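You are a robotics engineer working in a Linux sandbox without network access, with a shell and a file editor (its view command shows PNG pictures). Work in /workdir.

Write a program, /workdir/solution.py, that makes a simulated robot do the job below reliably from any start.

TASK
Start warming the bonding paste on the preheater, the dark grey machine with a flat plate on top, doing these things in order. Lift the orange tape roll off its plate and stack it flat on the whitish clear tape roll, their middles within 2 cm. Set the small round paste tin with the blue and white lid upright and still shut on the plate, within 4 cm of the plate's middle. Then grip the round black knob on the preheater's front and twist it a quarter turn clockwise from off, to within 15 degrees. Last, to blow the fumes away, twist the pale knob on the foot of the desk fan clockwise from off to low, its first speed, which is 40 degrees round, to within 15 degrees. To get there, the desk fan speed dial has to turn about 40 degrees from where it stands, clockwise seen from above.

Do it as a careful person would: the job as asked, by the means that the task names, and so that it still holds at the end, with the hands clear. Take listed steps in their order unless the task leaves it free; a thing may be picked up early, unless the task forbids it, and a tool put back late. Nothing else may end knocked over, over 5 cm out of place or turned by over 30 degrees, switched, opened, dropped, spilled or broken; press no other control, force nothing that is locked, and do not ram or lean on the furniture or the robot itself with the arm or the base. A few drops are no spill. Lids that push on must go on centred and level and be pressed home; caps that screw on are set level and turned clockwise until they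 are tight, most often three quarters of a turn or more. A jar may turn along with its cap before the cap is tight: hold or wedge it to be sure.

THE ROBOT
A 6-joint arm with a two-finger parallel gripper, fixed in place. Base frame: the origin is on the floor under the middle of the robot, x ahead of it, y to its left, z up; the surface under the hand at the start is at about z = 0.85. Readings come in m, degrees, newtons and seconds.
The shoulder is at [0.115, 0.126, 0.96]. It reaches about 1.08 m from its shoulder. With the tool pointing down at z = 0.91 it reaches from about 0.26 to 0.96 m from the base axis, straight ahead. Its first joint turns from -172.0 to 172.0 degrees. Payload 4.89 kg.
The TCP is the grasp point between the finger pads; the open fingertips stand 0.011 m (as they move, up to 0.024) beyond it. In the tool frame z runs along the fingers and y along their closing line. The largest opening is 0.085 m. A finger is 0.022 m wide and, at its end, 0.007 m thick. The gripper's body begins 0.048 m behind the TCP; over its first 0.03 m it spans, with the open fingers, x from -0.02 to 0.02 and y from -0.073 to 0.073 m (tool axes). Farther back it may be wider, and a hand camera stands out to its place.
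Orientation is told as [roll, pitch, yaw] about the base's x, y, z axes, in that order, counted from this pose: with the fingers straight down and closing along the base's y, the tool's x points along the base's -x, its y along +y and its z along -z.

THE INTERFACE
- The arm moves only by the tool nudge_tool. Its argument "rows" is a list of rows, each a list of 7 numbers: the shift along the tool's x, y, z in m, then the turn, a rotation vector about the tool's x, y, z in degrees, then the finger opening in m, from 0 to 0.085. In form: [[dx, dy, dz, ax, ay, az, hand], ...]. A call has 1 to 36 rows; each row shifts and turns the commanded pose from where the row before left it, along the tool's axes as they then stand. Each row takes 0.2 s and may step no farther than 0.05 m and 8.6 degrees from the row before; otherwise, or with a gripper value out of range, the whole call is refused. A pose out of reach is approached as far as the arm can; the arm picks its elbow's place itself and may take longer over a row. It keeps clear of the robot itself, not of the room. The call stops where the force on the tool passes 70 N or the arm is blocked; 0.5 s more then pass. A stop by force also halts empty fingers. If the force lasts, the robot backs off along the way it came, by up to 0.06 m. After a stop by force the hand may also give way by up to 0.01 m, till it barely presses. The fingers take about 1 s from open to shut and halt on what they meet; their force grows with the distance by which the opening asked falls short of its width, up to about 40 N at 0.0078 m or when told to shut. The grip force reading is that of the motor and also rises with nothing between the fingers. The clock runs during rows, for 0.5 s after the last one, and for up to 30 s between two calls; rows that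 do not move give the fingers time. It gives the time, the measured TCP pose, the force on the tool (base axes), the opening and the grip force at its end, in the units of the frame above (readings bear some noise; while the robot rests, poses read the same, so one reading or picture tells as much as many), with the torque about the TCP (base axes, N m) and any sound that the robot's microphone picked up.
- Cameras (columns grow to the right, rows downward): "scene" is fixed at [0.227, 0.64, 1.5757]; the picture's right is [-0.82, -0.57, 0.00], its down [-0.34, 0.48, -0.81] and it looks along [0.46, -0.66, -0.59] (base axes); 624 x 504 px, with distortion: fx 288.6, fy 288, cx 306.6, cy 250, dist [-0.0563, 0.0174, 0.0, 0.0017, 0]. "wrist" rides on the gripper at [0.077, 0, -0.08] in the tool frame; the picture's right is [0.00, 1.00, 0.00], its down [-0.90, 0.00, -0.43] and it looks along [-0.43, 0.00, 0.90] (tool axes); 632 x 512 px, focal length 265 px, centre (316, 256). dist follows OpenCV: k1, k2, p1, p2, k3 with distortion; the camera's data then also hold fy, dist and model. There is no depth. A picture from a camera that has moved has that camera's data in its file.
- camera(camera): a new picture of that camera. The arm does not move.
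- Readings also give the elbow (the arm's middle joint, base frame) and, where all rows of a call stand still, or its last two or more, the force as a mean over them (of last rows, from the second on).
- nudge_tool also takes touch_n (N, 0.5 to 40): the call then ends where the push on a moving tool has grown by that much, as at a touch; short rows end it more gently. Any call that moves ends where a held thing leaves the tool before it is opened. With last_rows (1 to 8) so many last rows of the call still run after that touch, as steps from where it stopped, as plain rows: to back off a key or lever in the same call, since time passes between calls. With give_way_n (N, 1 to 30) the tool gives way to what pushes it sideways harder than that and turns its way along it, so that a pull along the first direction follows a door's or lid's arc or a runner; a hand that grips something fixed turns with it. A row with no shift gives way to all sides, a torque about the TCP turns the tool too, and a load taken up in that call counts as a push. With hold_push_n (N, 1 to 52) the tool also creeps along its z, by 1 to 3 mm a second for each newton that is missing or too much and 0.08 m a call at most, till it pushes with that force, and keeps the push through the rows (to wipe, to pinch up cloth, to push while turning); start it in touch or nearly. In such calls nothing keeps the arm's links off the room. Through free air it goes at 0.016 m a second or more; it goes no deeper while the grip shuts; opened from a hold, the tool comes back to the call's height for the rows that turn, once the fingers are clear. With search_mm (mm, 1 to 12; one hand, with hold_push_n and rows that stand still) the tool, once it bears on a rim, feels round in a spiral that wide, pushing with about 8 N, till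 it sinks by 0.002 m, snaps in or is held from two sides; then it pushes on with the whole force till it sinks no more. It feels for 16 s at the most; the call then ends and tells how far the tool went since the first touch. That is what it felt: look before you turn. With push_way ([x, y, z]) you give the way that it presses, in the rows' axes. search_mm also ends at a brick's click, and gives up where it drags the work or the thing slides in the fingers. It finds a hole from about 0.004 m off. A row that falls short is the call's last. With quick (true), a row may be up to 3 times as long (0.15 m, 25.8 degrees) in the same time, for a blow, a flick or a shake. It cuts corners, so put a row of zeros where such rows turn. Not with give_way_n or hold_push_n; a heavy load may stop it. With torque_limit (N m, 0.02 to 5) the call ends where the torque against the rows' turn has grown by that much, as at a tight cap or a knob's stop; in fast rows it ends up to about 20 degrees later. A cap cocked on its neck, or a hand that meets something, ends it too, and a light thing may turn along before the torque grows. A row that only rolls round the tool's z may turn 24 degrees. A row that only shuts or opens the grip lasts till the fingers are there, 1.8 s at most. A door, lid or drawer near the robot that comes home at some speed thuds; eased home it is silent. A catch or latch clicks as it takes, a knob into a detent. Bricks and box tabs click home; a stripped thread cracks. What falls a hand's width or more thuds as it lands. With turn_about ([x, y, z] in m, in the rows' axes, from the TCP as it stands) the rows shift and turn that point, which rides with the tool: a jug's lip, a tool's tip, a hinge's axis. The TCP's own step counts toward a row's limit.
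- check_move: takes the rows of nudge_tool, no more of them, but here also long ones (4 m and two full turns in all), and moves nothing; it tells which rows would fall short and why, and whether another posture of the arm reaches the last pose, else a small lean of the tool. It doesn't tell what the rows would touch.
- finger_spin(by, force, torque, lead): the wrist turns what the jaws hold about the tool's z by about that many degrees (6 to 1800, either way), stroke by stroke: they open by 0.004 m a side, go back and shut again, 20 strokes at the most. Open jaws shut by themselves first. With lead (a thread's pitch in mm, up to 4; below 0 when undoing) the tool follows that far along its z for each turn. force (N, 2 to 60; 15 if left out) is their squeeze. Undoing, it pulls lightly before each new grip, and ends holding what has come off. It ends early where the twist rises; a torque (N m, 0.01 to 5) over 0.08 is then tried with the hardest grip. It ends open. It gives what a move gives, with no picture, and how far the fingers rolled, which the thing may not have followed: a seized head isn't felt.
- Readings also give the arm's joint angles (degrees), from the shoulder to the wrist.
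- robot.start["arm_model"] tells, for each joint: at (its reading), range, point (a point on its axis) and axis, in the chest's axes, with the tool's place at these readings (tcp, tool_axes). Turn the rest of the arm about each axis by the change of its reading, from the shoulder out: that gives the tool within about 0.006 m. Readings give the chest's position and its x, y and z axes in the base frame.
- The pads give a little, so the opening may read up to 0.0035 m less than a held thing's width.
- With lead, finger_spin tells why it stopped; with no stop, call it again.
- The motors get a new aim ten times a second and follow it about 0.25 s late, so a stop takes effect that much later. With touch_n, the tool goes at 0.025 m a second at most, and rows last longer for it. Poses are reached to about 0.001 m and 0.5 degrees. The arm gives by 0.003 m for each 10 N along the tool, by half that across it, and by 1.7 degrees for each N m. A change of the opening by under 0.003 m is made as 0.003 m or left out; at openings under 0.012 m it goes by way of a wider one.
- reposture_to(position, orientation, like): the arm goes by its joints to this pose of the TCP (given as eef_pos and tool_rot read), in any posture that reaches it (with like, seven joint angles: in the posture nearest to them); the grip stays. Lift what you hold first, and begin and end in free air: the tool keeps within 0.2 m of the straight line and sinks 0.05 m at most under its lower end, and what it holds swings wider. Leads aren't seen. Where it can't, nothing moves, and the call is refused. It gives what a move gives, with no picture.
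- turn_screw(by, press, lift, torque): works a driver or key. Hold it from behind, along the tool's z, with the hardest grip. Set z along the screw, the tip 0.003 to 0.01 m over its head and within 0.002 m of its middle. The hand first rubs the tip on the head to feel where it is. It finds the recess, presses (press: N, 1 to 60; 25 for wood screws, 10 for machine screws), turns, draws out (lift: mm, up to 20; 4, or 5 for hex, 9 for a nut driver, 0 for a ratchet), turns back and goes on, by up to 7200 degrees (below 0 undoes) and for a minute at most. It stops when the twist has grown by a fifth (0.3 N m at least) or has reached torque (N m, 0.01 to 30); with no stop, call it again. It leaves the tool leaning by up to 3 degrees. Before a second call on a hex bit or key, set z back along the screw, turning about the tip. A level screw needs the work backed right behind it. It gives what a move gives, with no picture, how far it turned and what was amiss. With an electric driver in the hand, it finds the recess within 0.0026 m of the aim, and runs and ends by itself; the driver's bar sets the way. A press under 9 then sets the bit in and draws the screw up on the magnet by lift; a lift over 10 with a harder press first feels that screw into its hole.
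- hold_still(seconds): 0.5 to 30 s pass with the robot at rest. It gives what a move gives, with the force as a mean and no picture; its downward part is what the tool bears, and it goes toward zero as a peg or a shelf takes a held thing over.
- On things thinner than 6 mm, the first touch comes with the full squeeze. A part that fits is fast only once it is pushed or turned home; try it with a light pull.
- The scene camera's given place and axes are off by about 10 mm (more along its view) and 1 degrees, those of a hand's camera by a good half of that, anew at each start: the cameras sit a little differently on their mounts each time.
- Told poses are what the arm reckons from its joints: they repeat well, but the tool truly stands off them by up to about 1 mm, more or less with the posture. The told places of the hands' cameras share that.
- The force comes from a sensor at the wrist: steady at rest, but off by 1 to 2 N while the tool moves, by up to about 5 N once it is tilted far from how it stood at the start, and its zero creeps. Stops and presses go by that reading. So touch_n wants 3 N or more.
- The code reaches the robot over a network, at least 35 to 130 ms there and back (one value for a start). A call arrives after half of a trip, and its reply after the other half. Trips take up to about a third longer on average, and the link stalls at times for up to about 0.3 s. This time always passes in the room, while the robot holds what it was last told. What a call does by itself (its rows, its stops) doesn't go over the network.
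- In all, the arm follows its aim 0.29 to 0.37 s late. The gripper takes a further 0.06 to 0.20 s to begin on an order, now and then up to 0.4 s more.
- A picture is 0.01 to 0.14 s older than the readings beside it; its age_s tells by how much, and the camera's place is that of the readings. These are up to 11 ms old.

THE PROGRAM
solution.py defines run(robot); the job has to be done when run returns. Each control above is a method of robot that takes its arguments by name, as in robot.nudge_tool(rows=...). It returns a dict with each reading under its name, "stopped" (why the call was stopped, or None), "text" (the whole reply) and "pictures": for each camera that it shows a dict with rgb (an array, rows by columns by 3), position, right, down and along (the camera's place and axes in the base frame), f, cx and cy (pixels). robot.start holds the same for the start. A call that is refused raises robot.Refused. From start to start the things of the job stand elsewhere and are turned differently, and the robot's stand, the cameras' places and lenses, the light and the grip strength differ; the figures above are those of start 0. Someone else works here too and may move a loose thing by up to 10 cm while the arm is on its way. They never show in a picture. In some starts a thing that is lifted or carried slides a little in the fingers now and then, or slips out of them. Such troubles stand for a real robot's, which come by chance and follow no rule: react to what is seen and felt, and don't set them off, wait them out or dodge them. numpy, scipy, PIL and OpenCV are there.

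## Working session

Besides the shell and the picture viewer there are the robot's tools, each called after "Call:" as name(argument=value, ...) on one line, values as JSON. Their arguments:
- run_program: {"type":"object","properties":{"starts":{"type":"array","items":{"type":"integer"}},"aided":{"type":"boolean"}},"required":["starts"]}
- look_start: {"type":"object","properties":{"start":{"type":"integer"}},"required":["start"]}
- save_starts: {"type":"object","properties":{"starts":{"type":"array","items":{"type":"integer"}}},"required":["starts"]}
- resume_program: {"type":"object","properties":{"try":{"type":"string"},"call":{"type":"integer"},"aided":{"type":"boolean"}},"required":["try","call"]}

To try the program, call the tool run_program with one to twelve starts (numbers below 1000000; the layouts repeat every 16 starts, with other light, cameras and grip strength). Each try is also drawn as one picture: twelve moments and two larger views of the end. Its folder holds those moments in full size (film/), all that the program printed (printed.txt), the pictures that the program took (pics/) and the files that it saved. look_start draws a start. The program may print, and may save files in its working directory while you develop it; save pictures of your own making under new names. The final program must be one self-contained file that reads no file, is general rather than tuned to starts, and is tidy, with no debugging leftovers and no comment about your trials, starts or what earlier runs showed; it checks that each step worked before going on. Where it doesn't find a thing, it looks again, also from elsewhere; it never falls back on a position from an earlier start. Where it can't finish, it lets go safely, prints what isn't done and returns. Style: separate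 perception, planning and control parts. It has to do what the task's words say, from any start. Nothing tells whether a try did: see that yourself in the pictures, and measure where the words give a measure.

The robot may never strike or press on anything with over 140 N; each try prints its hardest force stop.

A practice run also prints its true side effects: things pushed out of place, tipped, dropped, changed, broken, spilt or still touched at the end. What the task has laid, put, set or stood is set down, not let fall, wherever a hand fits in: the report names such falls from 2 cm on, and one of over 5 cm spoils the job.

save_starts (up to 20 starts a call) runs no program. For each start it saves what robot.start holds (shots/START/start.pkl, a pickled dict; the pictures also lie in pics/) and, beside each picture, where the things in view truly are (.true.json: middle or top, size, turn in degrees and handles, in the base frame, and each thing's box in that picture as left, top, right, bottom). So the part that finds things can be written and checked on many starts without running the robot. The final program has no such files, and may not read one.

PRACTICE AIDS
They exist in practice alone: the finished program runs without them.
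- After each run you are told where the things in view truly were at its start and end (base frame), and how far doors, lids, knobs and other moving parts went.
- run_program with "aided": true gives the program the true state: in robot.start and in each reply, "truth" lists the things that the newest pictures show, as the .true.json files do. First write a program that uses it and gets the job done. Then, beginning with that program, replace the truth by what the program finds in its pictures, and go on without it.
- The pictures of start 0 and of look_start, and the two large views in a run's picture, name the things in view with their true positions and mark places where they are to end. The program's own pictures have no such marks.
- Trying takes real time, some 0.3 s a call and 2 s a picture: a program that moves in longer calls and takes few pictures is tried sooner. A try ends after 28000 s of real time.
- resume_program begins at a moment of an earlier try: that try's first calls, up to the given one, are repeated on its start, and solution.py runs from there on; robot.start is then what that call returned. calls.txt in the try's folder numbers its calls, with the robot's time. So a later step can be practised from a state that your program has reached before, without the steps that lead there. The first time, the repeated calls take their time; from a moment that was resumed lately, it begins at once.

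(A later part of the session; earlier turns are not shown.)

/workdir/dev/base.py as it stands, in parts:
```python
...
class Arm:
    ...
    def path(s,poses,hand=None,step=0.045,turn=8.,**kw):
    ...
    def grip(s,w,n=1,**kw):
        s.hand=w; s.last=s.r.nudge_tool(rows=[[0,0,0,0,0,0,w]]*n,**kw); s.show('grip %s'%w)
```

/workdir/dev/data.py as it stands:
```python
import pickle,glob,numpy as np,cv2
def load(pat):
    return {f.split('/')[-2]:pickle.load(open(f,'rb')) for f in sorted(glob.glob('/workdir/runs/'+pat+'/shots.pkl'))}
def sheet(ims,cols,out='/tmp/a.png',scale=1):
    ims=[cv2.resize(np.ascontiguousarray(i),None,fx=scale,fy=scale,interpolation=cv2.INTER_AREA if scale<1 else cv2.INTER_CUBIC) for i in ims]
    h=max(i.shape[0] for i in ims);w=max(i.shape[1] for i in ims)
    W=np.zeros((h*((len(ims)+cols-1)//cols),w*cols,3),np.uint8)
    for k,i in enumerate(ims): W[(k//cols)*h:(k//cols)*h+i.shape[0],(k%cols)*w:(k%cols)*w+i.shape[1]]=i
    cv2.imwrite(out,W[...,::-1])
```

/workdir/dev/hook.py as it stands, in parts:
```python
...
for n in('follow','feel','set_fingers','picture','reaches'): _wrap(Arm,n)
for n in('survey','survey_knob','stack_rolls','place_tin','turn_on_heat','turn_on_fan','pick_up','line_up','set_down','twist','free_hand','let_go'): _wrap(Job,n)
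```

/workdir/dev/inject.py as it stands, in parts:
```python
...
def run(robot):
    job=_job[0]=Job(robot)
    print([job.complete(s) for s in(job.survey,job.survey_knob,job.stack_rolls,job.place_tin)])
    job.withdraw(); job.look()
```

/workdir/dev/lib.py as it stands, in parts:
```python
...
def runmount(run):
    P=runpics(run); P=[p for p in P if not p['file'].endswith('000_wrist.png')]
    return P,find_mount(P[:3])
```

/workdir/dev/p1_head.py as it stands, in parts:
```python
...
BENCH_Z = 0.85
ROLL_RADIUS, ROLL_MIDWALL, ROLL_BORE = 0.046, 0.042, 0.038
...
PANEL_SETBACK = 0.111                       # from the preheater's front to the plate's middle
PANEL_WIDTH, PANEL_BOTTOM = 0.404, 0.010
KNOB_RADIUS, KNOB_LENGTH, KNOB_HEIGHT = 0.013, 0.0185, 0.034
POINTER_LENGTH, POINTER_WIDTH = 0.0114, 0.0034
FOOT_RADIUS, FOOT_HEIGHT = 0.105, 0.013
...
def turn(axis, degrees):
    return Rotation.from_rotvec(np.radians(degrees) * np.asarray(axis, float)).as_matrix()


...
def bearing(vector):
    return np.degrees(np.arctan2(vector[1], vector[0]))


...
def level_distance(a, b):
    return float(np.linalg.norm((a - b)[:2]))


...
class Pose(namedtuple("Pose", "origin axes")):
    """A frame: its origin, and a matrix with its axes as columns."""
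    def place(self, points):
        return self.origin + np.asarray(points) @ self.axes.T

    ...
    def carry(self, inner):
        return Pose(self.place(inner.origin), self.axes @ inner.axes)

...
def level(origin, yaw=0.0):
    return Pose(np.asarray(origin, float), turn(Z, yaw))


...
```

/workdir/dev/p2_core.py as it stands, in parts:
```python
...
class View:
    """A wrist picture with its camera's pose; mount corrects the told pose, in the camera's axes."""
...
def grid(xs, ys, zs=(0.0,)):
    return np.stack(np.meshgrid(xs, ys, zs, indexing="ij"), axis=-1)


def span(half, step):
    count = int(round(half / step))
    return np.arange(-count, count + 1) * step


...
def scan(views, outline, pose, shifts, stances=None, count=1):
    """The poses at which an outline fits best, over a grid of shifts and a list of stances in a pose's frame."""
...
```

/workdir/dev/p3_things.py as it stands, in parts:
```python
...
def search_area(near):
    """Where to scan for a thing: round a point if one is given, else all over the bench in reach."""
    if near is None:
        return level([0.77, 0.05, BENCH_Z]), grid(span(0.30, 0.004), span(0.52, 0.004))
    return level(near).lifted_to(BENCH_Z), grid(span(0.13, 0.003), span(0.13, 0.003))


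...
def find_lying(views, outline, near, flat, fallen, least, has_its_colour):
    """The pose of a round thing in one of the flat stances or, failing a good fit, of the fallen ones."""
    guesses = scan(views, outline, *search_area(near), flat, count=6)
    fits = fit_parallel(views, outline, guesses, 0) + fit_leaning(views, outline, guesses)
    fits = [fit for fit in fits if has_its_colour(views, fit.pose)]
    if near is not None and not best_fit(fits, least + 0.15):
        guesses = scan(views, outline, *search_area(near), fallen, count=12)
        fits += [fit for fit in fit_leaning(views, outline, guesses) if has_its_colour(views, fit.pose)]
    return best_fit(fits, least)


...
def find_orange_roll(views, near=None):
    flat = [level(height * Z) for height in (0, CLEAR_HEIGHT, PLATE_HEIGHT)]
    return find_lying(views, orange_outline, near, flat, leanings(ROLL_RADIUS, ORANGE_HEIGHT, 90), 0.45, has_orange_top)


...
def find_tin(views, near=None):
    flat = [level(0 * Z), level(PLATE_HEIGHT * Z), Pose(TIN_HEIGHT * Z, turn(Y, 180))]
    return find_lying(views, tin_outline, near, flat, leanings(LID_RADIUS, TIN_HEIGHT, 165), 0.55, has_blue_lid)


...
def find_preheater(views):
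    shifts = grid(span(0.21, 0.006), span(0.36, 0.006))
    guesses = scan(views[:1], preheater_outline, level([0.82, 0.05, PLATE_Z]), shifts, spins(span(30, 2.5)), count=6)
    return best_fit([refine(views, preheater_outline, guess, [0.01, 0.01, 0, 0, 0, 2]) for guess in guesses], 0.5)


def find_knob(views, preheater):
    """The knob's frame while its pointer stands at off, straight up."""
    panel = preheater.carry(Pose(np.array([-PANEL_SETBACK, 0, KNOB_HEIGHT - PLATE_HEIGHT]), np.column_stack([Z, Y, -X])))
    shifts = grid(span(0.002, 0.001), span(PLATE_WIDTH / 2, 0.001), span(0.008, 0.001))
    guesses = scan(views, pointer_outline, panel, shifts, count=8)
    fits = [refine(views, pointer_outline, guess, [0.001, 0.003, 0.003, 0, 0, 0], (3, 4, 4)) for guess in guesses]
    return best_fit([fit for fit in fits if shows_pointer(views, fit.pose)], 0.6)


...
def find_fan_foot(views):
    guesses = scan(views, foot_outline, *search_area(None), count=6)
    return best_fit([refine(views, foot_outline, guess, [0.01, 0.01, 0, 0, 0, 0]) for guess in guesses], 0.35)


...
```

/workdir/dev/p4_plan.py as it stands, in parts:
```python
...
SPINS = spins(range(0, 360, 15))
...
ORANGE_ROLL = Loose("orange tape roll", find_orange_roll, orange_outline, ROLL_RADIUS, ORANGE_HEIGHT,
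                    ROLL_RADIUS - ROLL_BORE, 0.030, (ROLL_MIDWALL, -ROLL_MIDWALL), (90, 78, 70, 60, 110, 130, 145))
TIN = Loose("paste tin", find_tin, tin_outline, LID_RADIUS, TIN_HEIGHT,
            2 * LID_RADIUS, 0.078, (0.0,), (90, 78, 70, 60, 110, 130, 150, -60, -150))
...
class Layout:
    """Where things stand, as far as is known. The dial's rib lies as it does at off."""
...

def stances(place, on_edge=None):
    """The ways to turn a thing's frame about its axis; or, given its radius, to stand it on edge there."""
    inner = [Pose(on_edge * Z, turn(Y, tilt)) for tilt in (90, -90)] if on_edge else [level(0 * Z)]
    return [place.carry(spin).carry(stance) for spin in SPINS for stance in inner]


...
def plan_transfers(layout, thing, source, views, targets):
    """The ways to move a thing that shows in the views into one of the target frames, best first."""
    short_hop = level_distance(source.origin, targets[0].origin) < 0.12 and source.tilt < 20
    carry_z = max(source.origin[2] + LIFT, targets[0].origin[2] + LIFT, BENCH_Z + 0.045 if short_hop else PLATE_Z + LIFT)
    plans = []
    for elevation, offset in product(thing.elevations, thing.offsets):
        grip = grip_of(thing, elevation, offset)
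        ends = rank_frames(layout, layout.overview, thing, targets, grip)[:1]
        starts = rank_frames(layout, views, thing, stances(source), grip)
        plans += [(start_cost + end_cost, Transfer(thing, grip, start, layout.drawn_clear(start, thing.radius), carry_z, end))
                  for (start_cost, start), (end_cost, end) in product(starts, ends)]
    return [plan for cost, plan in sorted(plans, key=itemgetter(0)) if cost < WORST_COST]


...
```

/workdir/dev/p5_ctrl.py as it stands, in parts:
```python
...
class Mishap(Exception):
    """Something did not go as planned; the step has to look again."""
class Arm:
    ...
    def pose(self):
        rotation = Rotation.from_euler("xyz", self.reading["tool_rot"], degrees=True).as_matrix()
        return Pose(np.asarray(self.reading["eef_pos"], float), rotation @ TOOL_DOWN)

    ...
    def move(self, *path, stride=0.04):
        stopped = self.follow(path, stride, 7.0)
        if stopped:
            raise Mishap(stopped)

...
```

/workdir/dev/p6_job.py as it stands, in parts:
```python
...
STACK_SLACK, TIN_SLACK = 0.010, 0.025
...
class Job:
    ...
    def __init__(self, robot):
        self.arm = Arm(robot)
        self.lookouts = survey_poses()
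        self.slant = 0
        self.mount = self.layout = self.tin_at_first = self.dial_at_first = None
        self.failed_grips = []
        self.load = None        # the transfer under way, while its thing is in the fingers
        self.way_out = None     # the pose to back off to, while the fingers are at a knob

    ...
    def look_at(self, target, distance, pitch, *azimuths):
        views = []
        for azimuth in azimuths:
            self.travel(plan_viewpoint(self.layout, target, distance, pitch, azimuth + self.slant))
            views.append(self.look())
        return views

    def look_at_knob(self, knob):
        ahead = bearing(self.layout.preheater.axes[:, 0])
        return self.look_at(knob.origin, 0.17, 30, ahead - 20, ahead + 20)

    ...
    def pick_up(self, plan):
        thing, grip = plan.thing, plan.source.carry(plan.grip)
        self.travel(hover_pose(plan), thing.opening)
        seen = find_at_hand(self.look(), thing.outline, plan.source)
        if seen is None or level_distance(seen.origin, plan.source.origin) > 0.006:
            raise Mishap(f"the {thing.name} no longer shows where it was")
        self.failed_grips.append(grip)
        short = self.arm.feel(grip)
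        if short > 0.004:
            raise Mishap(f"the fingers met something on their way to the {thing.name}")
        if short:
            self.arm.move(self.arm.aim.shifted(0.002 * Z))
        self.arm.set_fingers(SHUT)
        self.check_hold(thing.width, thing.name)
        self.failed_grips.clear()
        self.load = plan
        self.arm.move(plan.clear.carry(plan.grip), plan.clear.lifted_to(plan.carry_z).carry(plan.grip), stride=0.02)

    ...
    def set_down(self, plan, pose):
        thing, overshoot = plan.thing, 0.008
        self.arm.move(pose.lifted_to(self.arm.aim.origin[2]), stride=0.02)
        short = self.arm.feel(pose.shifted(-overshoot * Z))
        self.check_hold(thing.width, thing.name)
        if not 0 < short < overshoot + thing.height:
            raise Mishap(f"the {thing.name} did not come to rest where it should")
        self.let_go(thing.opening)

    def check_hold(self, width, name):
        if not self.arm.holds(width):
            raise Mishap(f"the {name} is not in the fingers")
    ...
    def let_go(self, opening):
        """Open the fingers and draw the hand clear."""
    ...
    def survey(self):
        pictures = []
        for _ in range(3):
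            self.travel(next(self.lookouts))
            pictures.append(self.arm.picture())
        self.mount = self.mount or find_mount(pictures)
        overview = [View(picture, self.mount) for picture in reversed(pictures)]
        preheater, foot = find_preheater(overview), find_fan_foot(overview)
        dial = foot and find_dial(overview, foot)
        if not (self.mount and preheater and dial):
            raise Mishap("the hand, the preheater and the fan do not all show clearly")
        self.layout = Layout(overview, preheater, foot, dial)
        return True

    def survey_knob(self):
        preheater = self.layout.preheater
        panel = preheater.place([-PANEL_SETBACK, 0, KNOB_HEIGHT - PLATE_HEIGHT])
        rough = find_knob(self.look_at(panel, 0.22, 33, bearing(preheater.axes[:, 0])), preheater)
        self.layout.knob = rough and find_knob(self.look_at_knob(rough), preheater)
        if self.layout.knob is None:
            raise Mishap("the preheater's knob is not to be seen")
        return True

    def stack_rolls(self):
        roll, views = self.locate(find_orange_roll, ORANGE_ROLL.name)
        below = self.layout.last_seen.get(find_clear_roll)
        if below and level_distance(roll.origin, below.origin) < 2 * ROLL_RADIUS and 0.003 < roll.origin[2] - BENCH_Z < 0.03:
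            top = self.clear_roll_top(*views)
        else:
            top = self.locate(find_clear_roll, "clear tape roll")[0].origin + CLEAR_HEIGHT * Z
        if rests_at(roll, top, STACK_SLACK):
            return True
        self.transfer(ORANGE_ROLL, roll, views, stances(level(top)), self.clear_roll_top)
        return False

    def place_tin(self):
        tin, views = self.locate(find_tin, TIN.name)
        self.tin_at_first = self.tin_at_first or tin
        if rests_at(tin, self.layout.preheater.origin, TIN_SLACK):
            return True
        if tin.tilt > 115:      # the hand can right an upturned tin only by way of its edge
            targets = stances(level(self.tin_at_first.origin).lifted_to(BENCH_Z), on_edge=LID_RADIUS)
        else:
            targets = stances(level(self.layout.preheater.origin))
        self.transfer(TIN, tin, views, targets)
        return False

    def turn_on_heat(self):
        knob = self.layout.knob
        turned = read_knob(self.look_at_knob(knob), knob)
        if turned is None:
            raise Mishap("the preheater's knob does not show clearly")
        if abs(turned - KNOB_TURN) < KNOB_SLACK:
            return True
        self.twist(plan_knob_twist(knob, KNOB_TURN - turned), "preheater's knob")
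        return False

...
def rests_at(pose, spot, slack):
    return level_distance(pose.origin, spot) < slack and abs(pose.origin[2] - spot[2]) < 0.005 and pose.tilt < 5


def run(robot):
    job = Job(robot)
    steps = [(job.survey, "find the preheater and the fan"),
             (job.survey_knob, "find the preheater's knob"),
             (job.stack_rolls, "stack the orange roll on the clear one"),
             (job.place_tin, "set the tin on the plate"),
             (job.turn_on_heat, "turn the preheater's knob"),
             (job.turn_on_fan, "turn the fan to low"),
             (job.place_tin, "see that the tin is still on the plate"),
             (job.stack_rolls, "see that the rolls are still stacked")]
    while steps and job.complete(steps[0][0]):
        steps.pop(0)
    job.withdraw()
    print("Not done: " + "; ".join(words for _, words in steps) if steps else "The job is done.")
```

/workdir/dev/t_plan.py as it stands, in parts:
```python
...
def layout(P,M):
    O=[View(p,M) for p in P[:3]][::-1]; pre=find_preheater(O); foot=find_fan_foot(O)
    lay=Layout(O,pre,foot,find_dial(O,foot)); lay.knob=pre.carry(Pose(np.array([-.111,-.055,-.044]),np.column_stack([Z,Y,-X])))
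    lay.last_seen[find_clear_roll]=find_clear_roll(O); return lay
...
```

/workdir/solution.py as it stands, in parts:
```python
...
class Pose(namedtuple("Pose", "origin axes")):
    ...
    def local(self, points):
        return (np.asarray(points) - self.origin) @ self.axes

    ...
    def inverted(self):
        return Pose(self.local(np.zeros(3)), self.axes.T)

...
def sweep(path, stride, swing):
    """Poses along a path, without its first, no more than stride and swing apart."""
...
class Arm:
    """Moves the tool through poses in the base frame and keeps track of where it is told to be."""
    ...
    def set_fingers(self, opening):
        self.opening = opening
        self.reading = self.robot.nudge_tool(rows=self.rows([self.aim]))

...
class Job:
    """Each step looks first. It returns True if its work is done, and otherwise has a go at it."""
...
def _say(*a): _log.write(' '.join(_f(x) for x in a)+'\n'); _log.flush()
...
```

```bash
cd /workdir/dev && cat > sumfall.py <<'E'
import sys,glob,re,numpy as np
for d in sorted(glob.glob('/workdir/runs/'+sys.argv[1])):
    L=open(d+'/log.txt').read().split('\n'); out=[]; Fm=0
    for l in L:
        m=re.search(r' F \[(.*?)\]',l)
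        if m: Fm=max(Fm,np.linalg.norm([float(x) for x in m[1].split(',')]))
        if l.startswith('DROP'): out.append('DROP')
        if l.startswith('> pick_up'):
            t=re.findall(r' t(\S+) y',l); out.append('pick(t%.0f g%.0f)'%(float(t[0]),180-float(t[2])))
        m=re.match(r'  fit find_at_hand:\S+ (None|\[.*\]) sup (\S+)',l)
        if m: out.append(('!' if m[1]=='None' else '')+m[2])
        m=re.match(r'  fit find_lying:\S+ (None|\[.* t(\S+) y.*\]) sup (\S+)',l)
        if m and (m[1]=='None' or float(m[2])>5): out.append('[%s %s]'%(m[2],m[3]))
        if l.startswith('! ') and 'injected' not in l and l.split()[1] in('stack_rolls','place_tin','turn_on_heat','turn_on_fan','survey','survey_knob'): out.append('<'+' '.join(l.split()[2:])[-40:]+'>')
    print(d.split('/')[-1][9:],'F%.0f'%Fm,*out)
E
python3 sumfall.py '011_*'
```

```text
400 F3 pick(t0 g0) !0.12 <e tape roll no longer shows where it was> pick(t0 g0) 0.79 DROP pick(t0 g0) 0.67 0.64 pick(t0 g0) 0.92 DROP [177.3 0.76] [177.7 0.82] pick(t178 g150) 0.82 0.43 pick(t0 g0) 0.91 0.75
401 F5 pick(t0 g0) 0.77 DROP [59.1 0.80] pick(t59 g20) 0.73 0.59 pick(t0 g0) 0.92 DROP [180.0 0.78] pick(t180 g150) 0.80 0.67 pick(t0 g0) 0.93 0.80
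402 F3 pick(t0 g0) 0.76 DROP pick(t2 g0) !0.11 <e tape roll no longer shows where it was> pick(t0 g0) 0.70 0.55 [180.0 0.71] pick(t0 g0) 0.89 DROP pick(t0 g0) 0.96 0.80
403 F4 pick(t0 g0) 0.72 DROP [55.8 0.73] pick(t56 g20) 0.74 0.64 pick(t0 g0) 0.94 DROP [177.7 0.84] pick(t178 g150) 0.83 0.47 pick(t0 g0) 0.93 0.75
404 F4 pick(t0 g0) 0.74 DROP [90.0 0.62] pick(t90 g55) 0.67 0.57 [180.0 0.70] pick(t0 g0) 0.93 DROP pick(t0 g0) 0.95 0.80
405 F5 pick(t1 g0) 0.69 <e commanded pose is now the measured one> pick(t0 g0) 0.63 0.55 [180.0 0.68] pick(t0 g0) 0.95 DROP [180.0 0.74] [180.0 0.69] pick(t180 g150) 0.79 0.54 pick(t0 g0) 0.94 0.78
406 F2 pick(t0 g0) 0.61 DROP [66.6 0.65] pick(t67 g55) 0.68 0.44 [171.0 0.61] pick(t0 g0) 0.89 DROP pick(t0 g0) 0.95 0.73
407 F2 pick(t0 g0) 0.76 DROP [61.1 0.66] pick(t61 g20) 0.65 0.59 [180.0 0.72] pick(t0 g0) 0.92 DROP [176.8 0.75] [177.9 0.64] pick(t178 g150) 0.74 0.45 pick(t0 g0) 0.96 0.75
```

View /workdir/runs/011_start403/film.png

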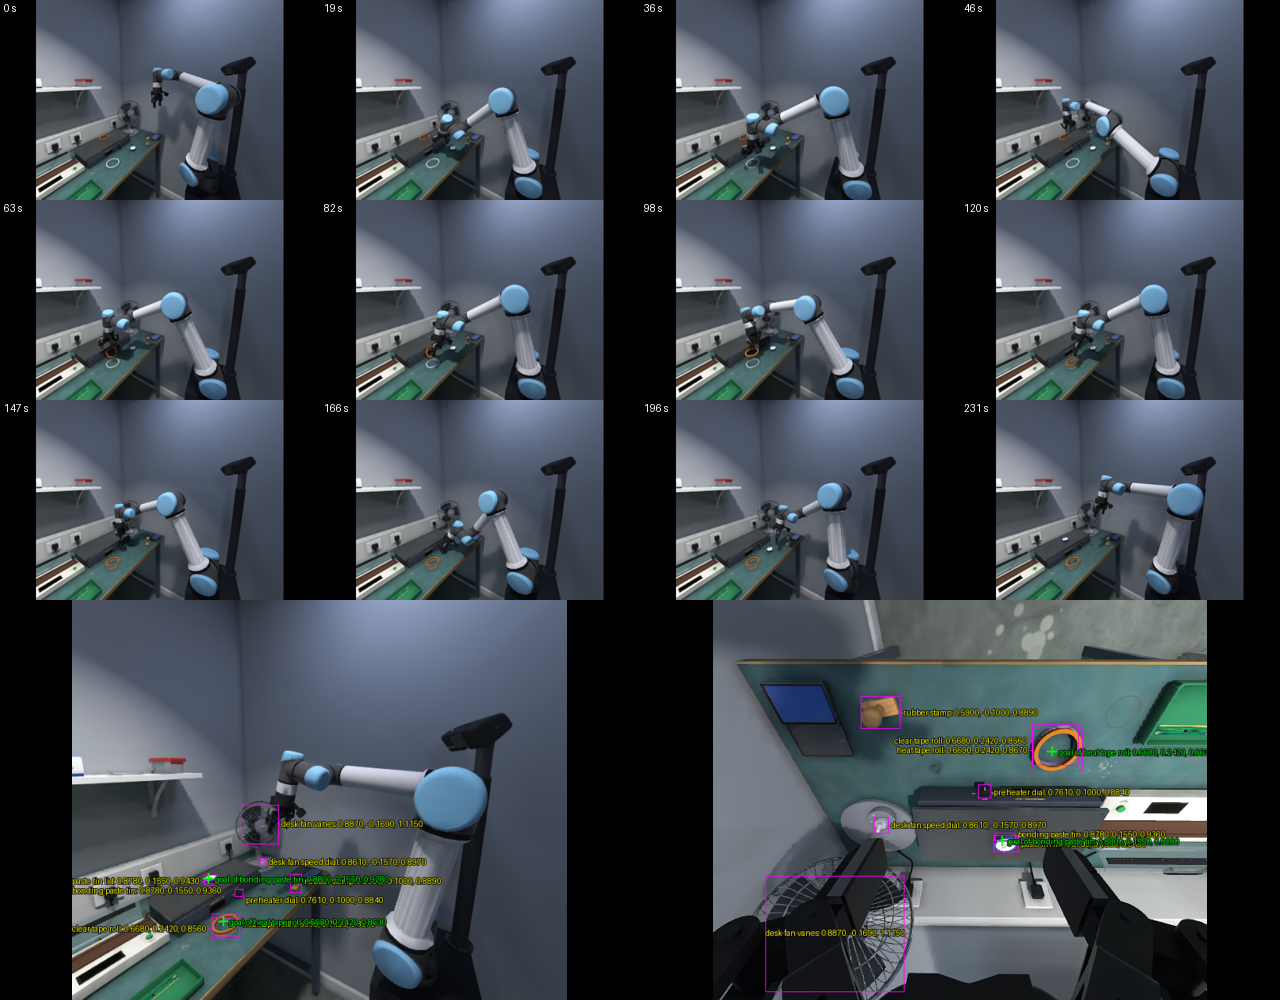

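```bash
cd /workdir/dev && python3 - <<'E'
p=open('p3_things.py').read()
p=p.replace('''    guesses = scan(views, outline, *search_area(near), flat, count=6)
''','''    guesses = [guess for stance in flat for guess in scan(views, outline, *search_area(near), [stance], count=3)]
''')
open('p3_things.py','w').write(p)
E
grep -E "fit find_(lying|at_hand):orange|DROP|pic |pick_up" ../runs/011_start402/log.txt | sed -n 4,30p | cut -c1-130 | grep -v "pic "
cat > t_over.py <<'E'
import lib,sys
from lib import *
log=[]; bf=lib.best_fit
def spy(fits,least):
    fs=sorted(fits,key=lambda f:-f.support)
    o=[f.support for f in fs if np.linalg.norm(f.pose.origin-fs[0].pose.origin)>.012 or f.pose.axes[:,2]@fs[0].pose.axes[:,2]<.95]
    log.append('%.2f/%.2f'%(fs[0].support if fs else 0,o[0] if o else 0)); return bf(fits,least)
lib.best_fit=spy
for pat in sys.argv[1:]:
  for d in sorted(glob.glob('/workdir/runs/'+pat)):
    run=d.split('/')[-1]; P,M=runmount(run); O=[View(p,M) for p in P[:3]][::-1]
    t=find_tin(O); a=log[-1]; r=find_orange_roll(O); b=log[-1]; p=find_preheater(O); c=log[-1]; f=find_fan_foot(O); e=log[-1]
    print(run[9:],'tin',t and '%.3f t%.0f'%(t.origin[2],t.tilt),a,'ring',r and '%.3f t%.0f'%(r.origin[2],r.tilt),b,'pre',c,'foot',e)
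E
python3 t_over.py '010_*' '011_*'
```

```text
  fit find_lying:orange_outline [0.8607 0.1891 0.9280 t0.0 y0.0] sup 0.87 2nd 0.00
  fit find_lying:orange_outline [0.8556 0.1891 0.9280 t0.0 y0.0] sup 0.71 2nd 0.00
> pick_up [0.8556 0.1891 0.9280 t0.0 y0.0] [0.6173 0.2677 0.8620 t0.0 y0.0] [0.0000 0.0420 0.0270 t180.0 y180.0]
  fit find_at_hand:orange_outline [0.8567 0.1877 0.9267 t0.0 y0.0] sup 0.76 2nd 0.10
DROP orange tape roll 0.0122
  fit find_lying:orange_outline [0.7898 0.2143 0.9286 t1.9 y-0.0] sup 0.70 2nd 0.33
> pick_up [0.7898 0.2143 0.9286 t1.9 y-0.0] [0.6174 0.2678 0.8620 t0.0 y0.0] [0.0000 0.0420 0.0270 t180.0 y180.0]
  fit find_at_hand:orange_outline None sup 0.11 2nd 0.08
!  pick_up the orange tape roll no longer shows where it was
  fit find_lying:orange_outline [0.8418 0.1554 0.9280 t0.0 y0.0] sup 0.82 2nd 0.00
304 tin 0.850 t0 0.94/0.69 ring 0.928 t0 0.87/0.23 pre 0.76/0.52 foot 0.69/0.21
305 tin 0.850 t0 0.97/0.68 ring 0.928 t0 0.85/0.00 pre 0.89/0.67 foot 0.77/0.30
306 tin 0.851 t10 0.78/0.67 ring 0.928 t0 0.87/0.15 pre 0.71/0.54 foot 0.74/0.22
307 tin 0.850 t0 0.98/0.70 ring 0.928 t0 0.91/0.28 pre 0.75/0.66 foot 0.81/0.29
308 tin 0.850 t0 0.98/0.67 ring 0.928 t0 0.89/0.00 pre 0.86/0.67 foot 0.79/0.33
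309 tin 0.850 t0 0.92/0.69 ring 0.928 t0 0.87/0.17 pre 0.72/0.57 foot 0.71/0.23
310 tin 0.850 t0 0.95/0.66 ring 0.928 t0 0.92/0.25 pre 0.85/0.77 foot 0.76/0.33
311 tin 0.850 t0 0.95/0.67 ring 0.928 t0 0.86/0.00 pre 0.87/0.66 foot 0.68/0.29
312 tin 0.850 t0 0.97/0.69 ring 0.928 t0 0.92/0.24 pre 0.83/0.59 foot 0.76/0.25
313 tin 0.853 t7 0.83/0.66 ring 0.933 t0 0.79/0.00 pre 0.82/0.59 foot 0.47/0.32
314 tin 0.850 t7 0.82/0.68 ring 0.928 t0 0.85/0.28 pre 0.67/0.54 foot 0.74/0.25
315 tin 0.850 t0 0.91/0.66 ring 0.933 t1 0.84/0.00 pre 0.90/0.67 foot 0.62/0.30
400 tin 0.850 t0 0.97/0.70 ring 0.928 t0 0.93/0.28 pre 0.86/0.69 foot 0.73/0.33
401 tin 0.850 t0 0.98/0.71 ring 0.934 t0 0.85/0.00 pre 0.84/0.57 foot 0.75/0.26
402 tin 0.850 t0 0.96/0.71 ring 0.928 t0 0.87/0.00 pre 0.83/0.56 foot 0.69/0.24
403 tin 0.850 t0 0.98/0.70 ring 0.928 t0 0.90/0.29 pre 0.89/0.65 foot 0.79/0.28
404 tin 0.850 t0 0.97/0.70 ring 0.928 t0 0.91/0.00 pre 0.86/0.70 foot 0.79/0.25
405 tin 0.850 t0 0.87/0.68 ring 0.933 t0 0.83/0.00 pre 0.79/0.52 foot 0.61/0.23
406 tin 0.852 t9 0.78/0.61 ring 0.928 t0 0.89/0.00 pre 0.80/0.60 foot 0.69/0.26
407 tin 0.850 t0 0.97/0.72 ring 0.928 t0 0.86/0.00 pre 0.92/0.60 foot 0.77/0.26
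```

```bash
cd /workdir/dev && cat > v.py <<'E'
import lib,sys
from lib import *
F=[]; bf=lib.best_fit
def spy(fits,least): F[:]=sorted(fits,key=lambda f:-f.support); return bf(fits,least)
lib.best_fit=spy
for d in sorted(glob.glob('/workdir/runs/01[01]_*')):
    run=d.split('/')[-1]; P,M=runmount(run); O=[View(p,M) for p in P[:3]][::-1]
    p=find_preheater(O); t=np.array([.88 if p.origin[0]<.905 else .93, .055+.05*round((p.origin[1]-.055)/.05)])
    seen=[]; s=''
    for f in F:
        if any(np.linalg.norm(f.pose.origin-q)<.004 for q in seen): continue
        seen.append(f.pose.origin); s+=' | %.2f (%.0f %.0f y%.1f)'%(f.support,*(1e3*(f.pose.origin[:2]-t)),bearing(f.pose.axes[:,0]))
        if len(seen)==3: break
    print(run[9:],s)
E
python3 v.py
```

```text
304  | 0.76 (-5 -0 y0.1) | 0.52 (-4 -56 y0.7) | 0.48 (-5 58 y0.2)
305  | 0.89 (-1 -0 y-0.3) | 0.67 (-1 -35 y-0.1) | 0.60 (-1 -79 y-0.3)
306  | 0.71 (-6 -2 y0.1) | 0.54 (-6 -76 y0.3) | 0.54 (-7 54 y0.1)
307  | 0.75 (-6 -2 y-0.1) | 0.66 (-6 43 y0.1) | 0.63 (-6 -27 y0.2)
308  | 0.86 (-1 -1 y0.0) | 0.67 (-1 24 y0.1) | 0.63 (-1 -63 y0.4)
309  | 0.72 (-5 1 y0.1) | 0.57 (-5 -66 y0.4) | 0.51 (-6 66 y0.3)
310  | 0.85 (-7 -0 y0.1) | 0.77 (-7 -48 y0.2) | 0.72 (-7 40 y0.2)
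311  | 0.87 (1 -1 y-0.1) | 0.66 (1 18 y0.1) | 0.58 (1 -46 y0.2)
312  | 0.83 (-2 -3 y-0.1) | 0.59 (-3 -21 y-0.1) | 0.55 (-2 68 y-0.2)
313  | 0.82 (2 -2 y0.0) | 0.59 (1 -30 y-0.1) | 0.56 (0 -171 y-1.2)
314  | 0.67 (-5 -3 y-0.1) | 0.54 (-5 -102 y0.1) | 0.54 (-4 58 y-0.2)
315  | 0.90 (-1 -3 y-0.1) | 0.67 (-1 -74 y0.5) | 0.66 (-1 -28 y0.1)
400  | 0.86 (-2 -2 y0.1) | 0.69 (-2 -30 y0.4) | 0.66 (-2 -75 y0.3)
401  | 0.84 (-0 1 y0.4) | 0.57 (-0 67 y-0.1) | 0.55 (0 -74 y0.9)
402  | 0.83 (-1 -2 y0.2) | 0.56 (-1 -20 y0.3) | 0.54 (-2 129 y-0.4)
403  | 0.89 (-3 -1 y0.3) | 0.65 (-3 19 y0.5) | 0.62 (-3 -23 y0.5)
404  | 0.86 (-4 -1 y0.3) | 0.70 (-4 19 y0.5) | 0.61 (-5 127 y-0.2)
405  | 0.79 (1 -1 y0.2) | 0.52 (1 -71 y0.2) | 0.47 (0 -171 y-1.0)
406  | 0.80 (-5 -0 y0.2) | 0.60 (-5 40 y0.3) | 0.56 (-5 -54 y0.5)
407  | 0.92 (-2 -2 y-0.0) | 0.60 (-2 -42 y0.0) | 0.60 (-1 53 y0.3)
```

```bash
cd /workdir/dev && python3 - <<'E'
import glob,json
S=set()
for f in glob.glob('/workdir/shots/*/pics/*scene.true.json')+glob.glob('/workdir/shots/*/*scene.true.json'):
    T=json.load(open(f))
    if isinstance(T,dict) and 'things' in T: T=T['things']
    if isinstance(T,list): T={t['name']:t for t in T}
    try: S.add((int(f.split('/')[3])%16,tuple(round(a-b,3) for a,b in zip(T['preheater dial']['centre'],T['preheater plate']['top']))))
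    except Exception as e: print(f,repr(e)[:80]); break
print(sorted(S))
E
python3 - <<'E'
import os; os.chdir('/workdir/dev')
p=open('p1_head.py').read()
p=p.replace('KNOB_RADIUS, KNOB_LENGTH, KNOB_HEIGHT = 0.013, 0.0185, 0.034\n','KNOB_RADIUS, KNOB_LENGTH = 0.013, 0.0185\nKNOB_PLACE = np.array([-PANEL_SETBACK, -0.055, -0.044])      # from the plate\'s middle\n')
open('p1_head.py','w').write(p)
p=open('p3_things.py').read()
old=p[p.index('def find_knob('):p.index('    guesses = scan(views, pointer_outline, panel')]
p=p.replace(old,'''def find_knob(views, preheater):
    """The knob's frame while its pointer stands at off, straight up."""
    panel = preheater.carry(Pose(KNOB_PLACE, np.column_stack([Z, Y, -X])))
    shifts = grid(span(0.002, 0.001), span(0.012, 0.001), span(0.014, 0.001))
''')
open('p3_things.py','w').write(p)
p=open('p4_plan.py').read()
p=p.replace('def stances(place, on_edge=None):','def frames_at(place, on_edge=None):').replace('stances(source)','frames_at(source)').replace('''    inner = [Pose(on_edge * Z, turn(Y, tilt)) for tilt in (90, -90)] if on_edge else [level(0 * Z)]
    return [place.carry(spin).carry(stance) for spin in SPINS for stance in inner]''','''    stances = [Pose(on_edge * Z, turn(Y, tilt)) for tilt in (90, -90)] if on_edge else [level(0 * Z)]
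    return [place.carry(spin).carry(stance) for spin in SPINS for stance in stances]''')
open('p4_plan.py','w').write(p)
p=open('p6_job.py').read()
p=p.replace('stances(','frames_at(')
old=p[p.index('    def survey_knob('):p.index('    def stack_rolls(')]
p=p.replace(old,'')
p=p.replace('''        self.layout = Layout(overview, preheater, foot, dial)
''','''        self.layout = Layout(overview, preheater, foot, dial)
        self.layout.knob = find_knob(self.look_at_knob(), preheater)
        if self.layout.knob is None:
            raise Mishap("the knob does not show on the preheater's front")
''')
p=p.replace('''    def look_at_knob(self, knob):
        ahead = bearing(self.layout.preheater.axes[:, 0])
        return self.look_at(knob.origin, 0.17,''','''    def look_at_knob(self):
        ahead = bearing(self.layout.preheater.axes[:, 0])
        return self.look_at(self.layout.preheater.place(KNOB_PLACE), 0.17,''')
p=p.replace('self.look_at_knob(knob)','self.look_at_knob()')
p=p.replace('''             (job.survey_knob, "find the preheater's knob"),
''','')
p=p.replace('''        self.failed_grips = []
''','''        self.failed_grips = []
        self.placed = set()     # names of the things that the hand has set down, and not let fall since
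''')
p=p.replace('''        self.load = plan
        self.arm.move(plan.clear''','''        self.placed.discard(thing.name)
        self.load = plan
        self.arm.move(plan.clear''')
p=p.replace('''        self.let_go(thing.opening)

    def check_hold''','''        self.let_go(thing.opening)
        self.placed.add(thing.name)

    def check_hold''')
p=p.replace('if rests_at(roll, top, STACK_SLACK):','if ORANGE_ROLL.name in self.placed and rests_at(roll, top, STACK_SLACK):')
p=p.replace('if rests_at(tin, self','if TIN.name in self.placed and rests_at(tin, self')
p=p.replace('''        if below and level_distance(roll.origin, below.origin) < 2 * ROLL_RADIUS and 0.003 < roll.origin[2] - BENCH_Z < 0.03:
''','''        raised = 0.003 < roll.origin[2] - BENCH_Z < 0.03
        if below and raised and level_distance(roll.origin, below.origin) < 0.15:
''')
open('p6_job.py','w').write(p)
p=open('hook.py').read().replace("'survey_knob',",""); open('hook.py','w').write(p)
p=open('inject.py').read().replace("job.survey_knob,",""); open('inject.py','w').write(p)
E
sed -i 's/stances(/frames_at(/g' t_plan.py; grep -n KNOB_HEIGHT p*.py; ./build.sh dev
```

```text
[(0, (-0.119, -0.055, -0.044)), (1, (-0.119, -0.055, -0.044)), (2, (-0.119, -0.055, -0.044)), (3, (-0.119, -0.055, -0.044)), (4, (-0.119, -0.055, -0.044)), (5, (-0.119, -0.055, -0.044)), (6, (-0.119, -0.055, -0.044)), (7, (-0.119, -0.055, -0.044)), (8, (-0.119, -0.055, -0.044)), (9, (-0.119, -0.055, -0.044)), (10, (-0.119, -0.055, -0.044)), (11, (-0.119, -0.055, -0.044)), (12, (-0.119, -0.055, -0.044)), (13, (-0.119, -0.055, -0.044)), (14, (-0.119, -0.055, -0.044)), (15, (-0.119, -0.055, -0.044))]
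1189 ../solution.py
```

```bash
cd /workdir/dev && cat > inject2.py <<'E'

# ---- dev fault injection ----
import random
_rng=random.Random()
_left={'orange tape roll':1,'paste tin':1}
_job=[None]
_init=Job.__init__
def _i(self,robot): _init(self,robot); _job[0]=self
Job.__init__=_i
_mv=Arm.move
def _move(self,*path,stride=.04):
    j=_job[0]
    if j and j.load and _left[j.load.thing.name] and level_distance(self.aim.origin,path[-1].origin)>.1:
        th=j.load.thing; _left[th.name]-=1
        ps=sweep([self.aim,*path],stride,7); xs=np.array([j.layout.preheater.local(p.carry(j.load.grip.inverted()).origin)[0] for p in ps])
        want=_rng.uniform(*RANGE[th.name]); k=int(np.argmin(np.abs(xs-want)))
        rows=self.rows(ps)
        for r in rows[k:]: r[6]=th.width+.008
        self.reading=self.robot.nudge_tool(rows=rows[:k+5]); self.aim=self.pose
        _say('DROP',th.name,float(xs[k])); self.set_fingers(0.0)
        raise Mishap('injected')
    _mv(self,*path,stride=stride)
Arm.move=_move
RANGE={'orange tape roll':(-.25,-.04),'paste tin':(-.2,-.1)}
E
cat inject2.py >> ../solution.py
```

```text
(no output)
```

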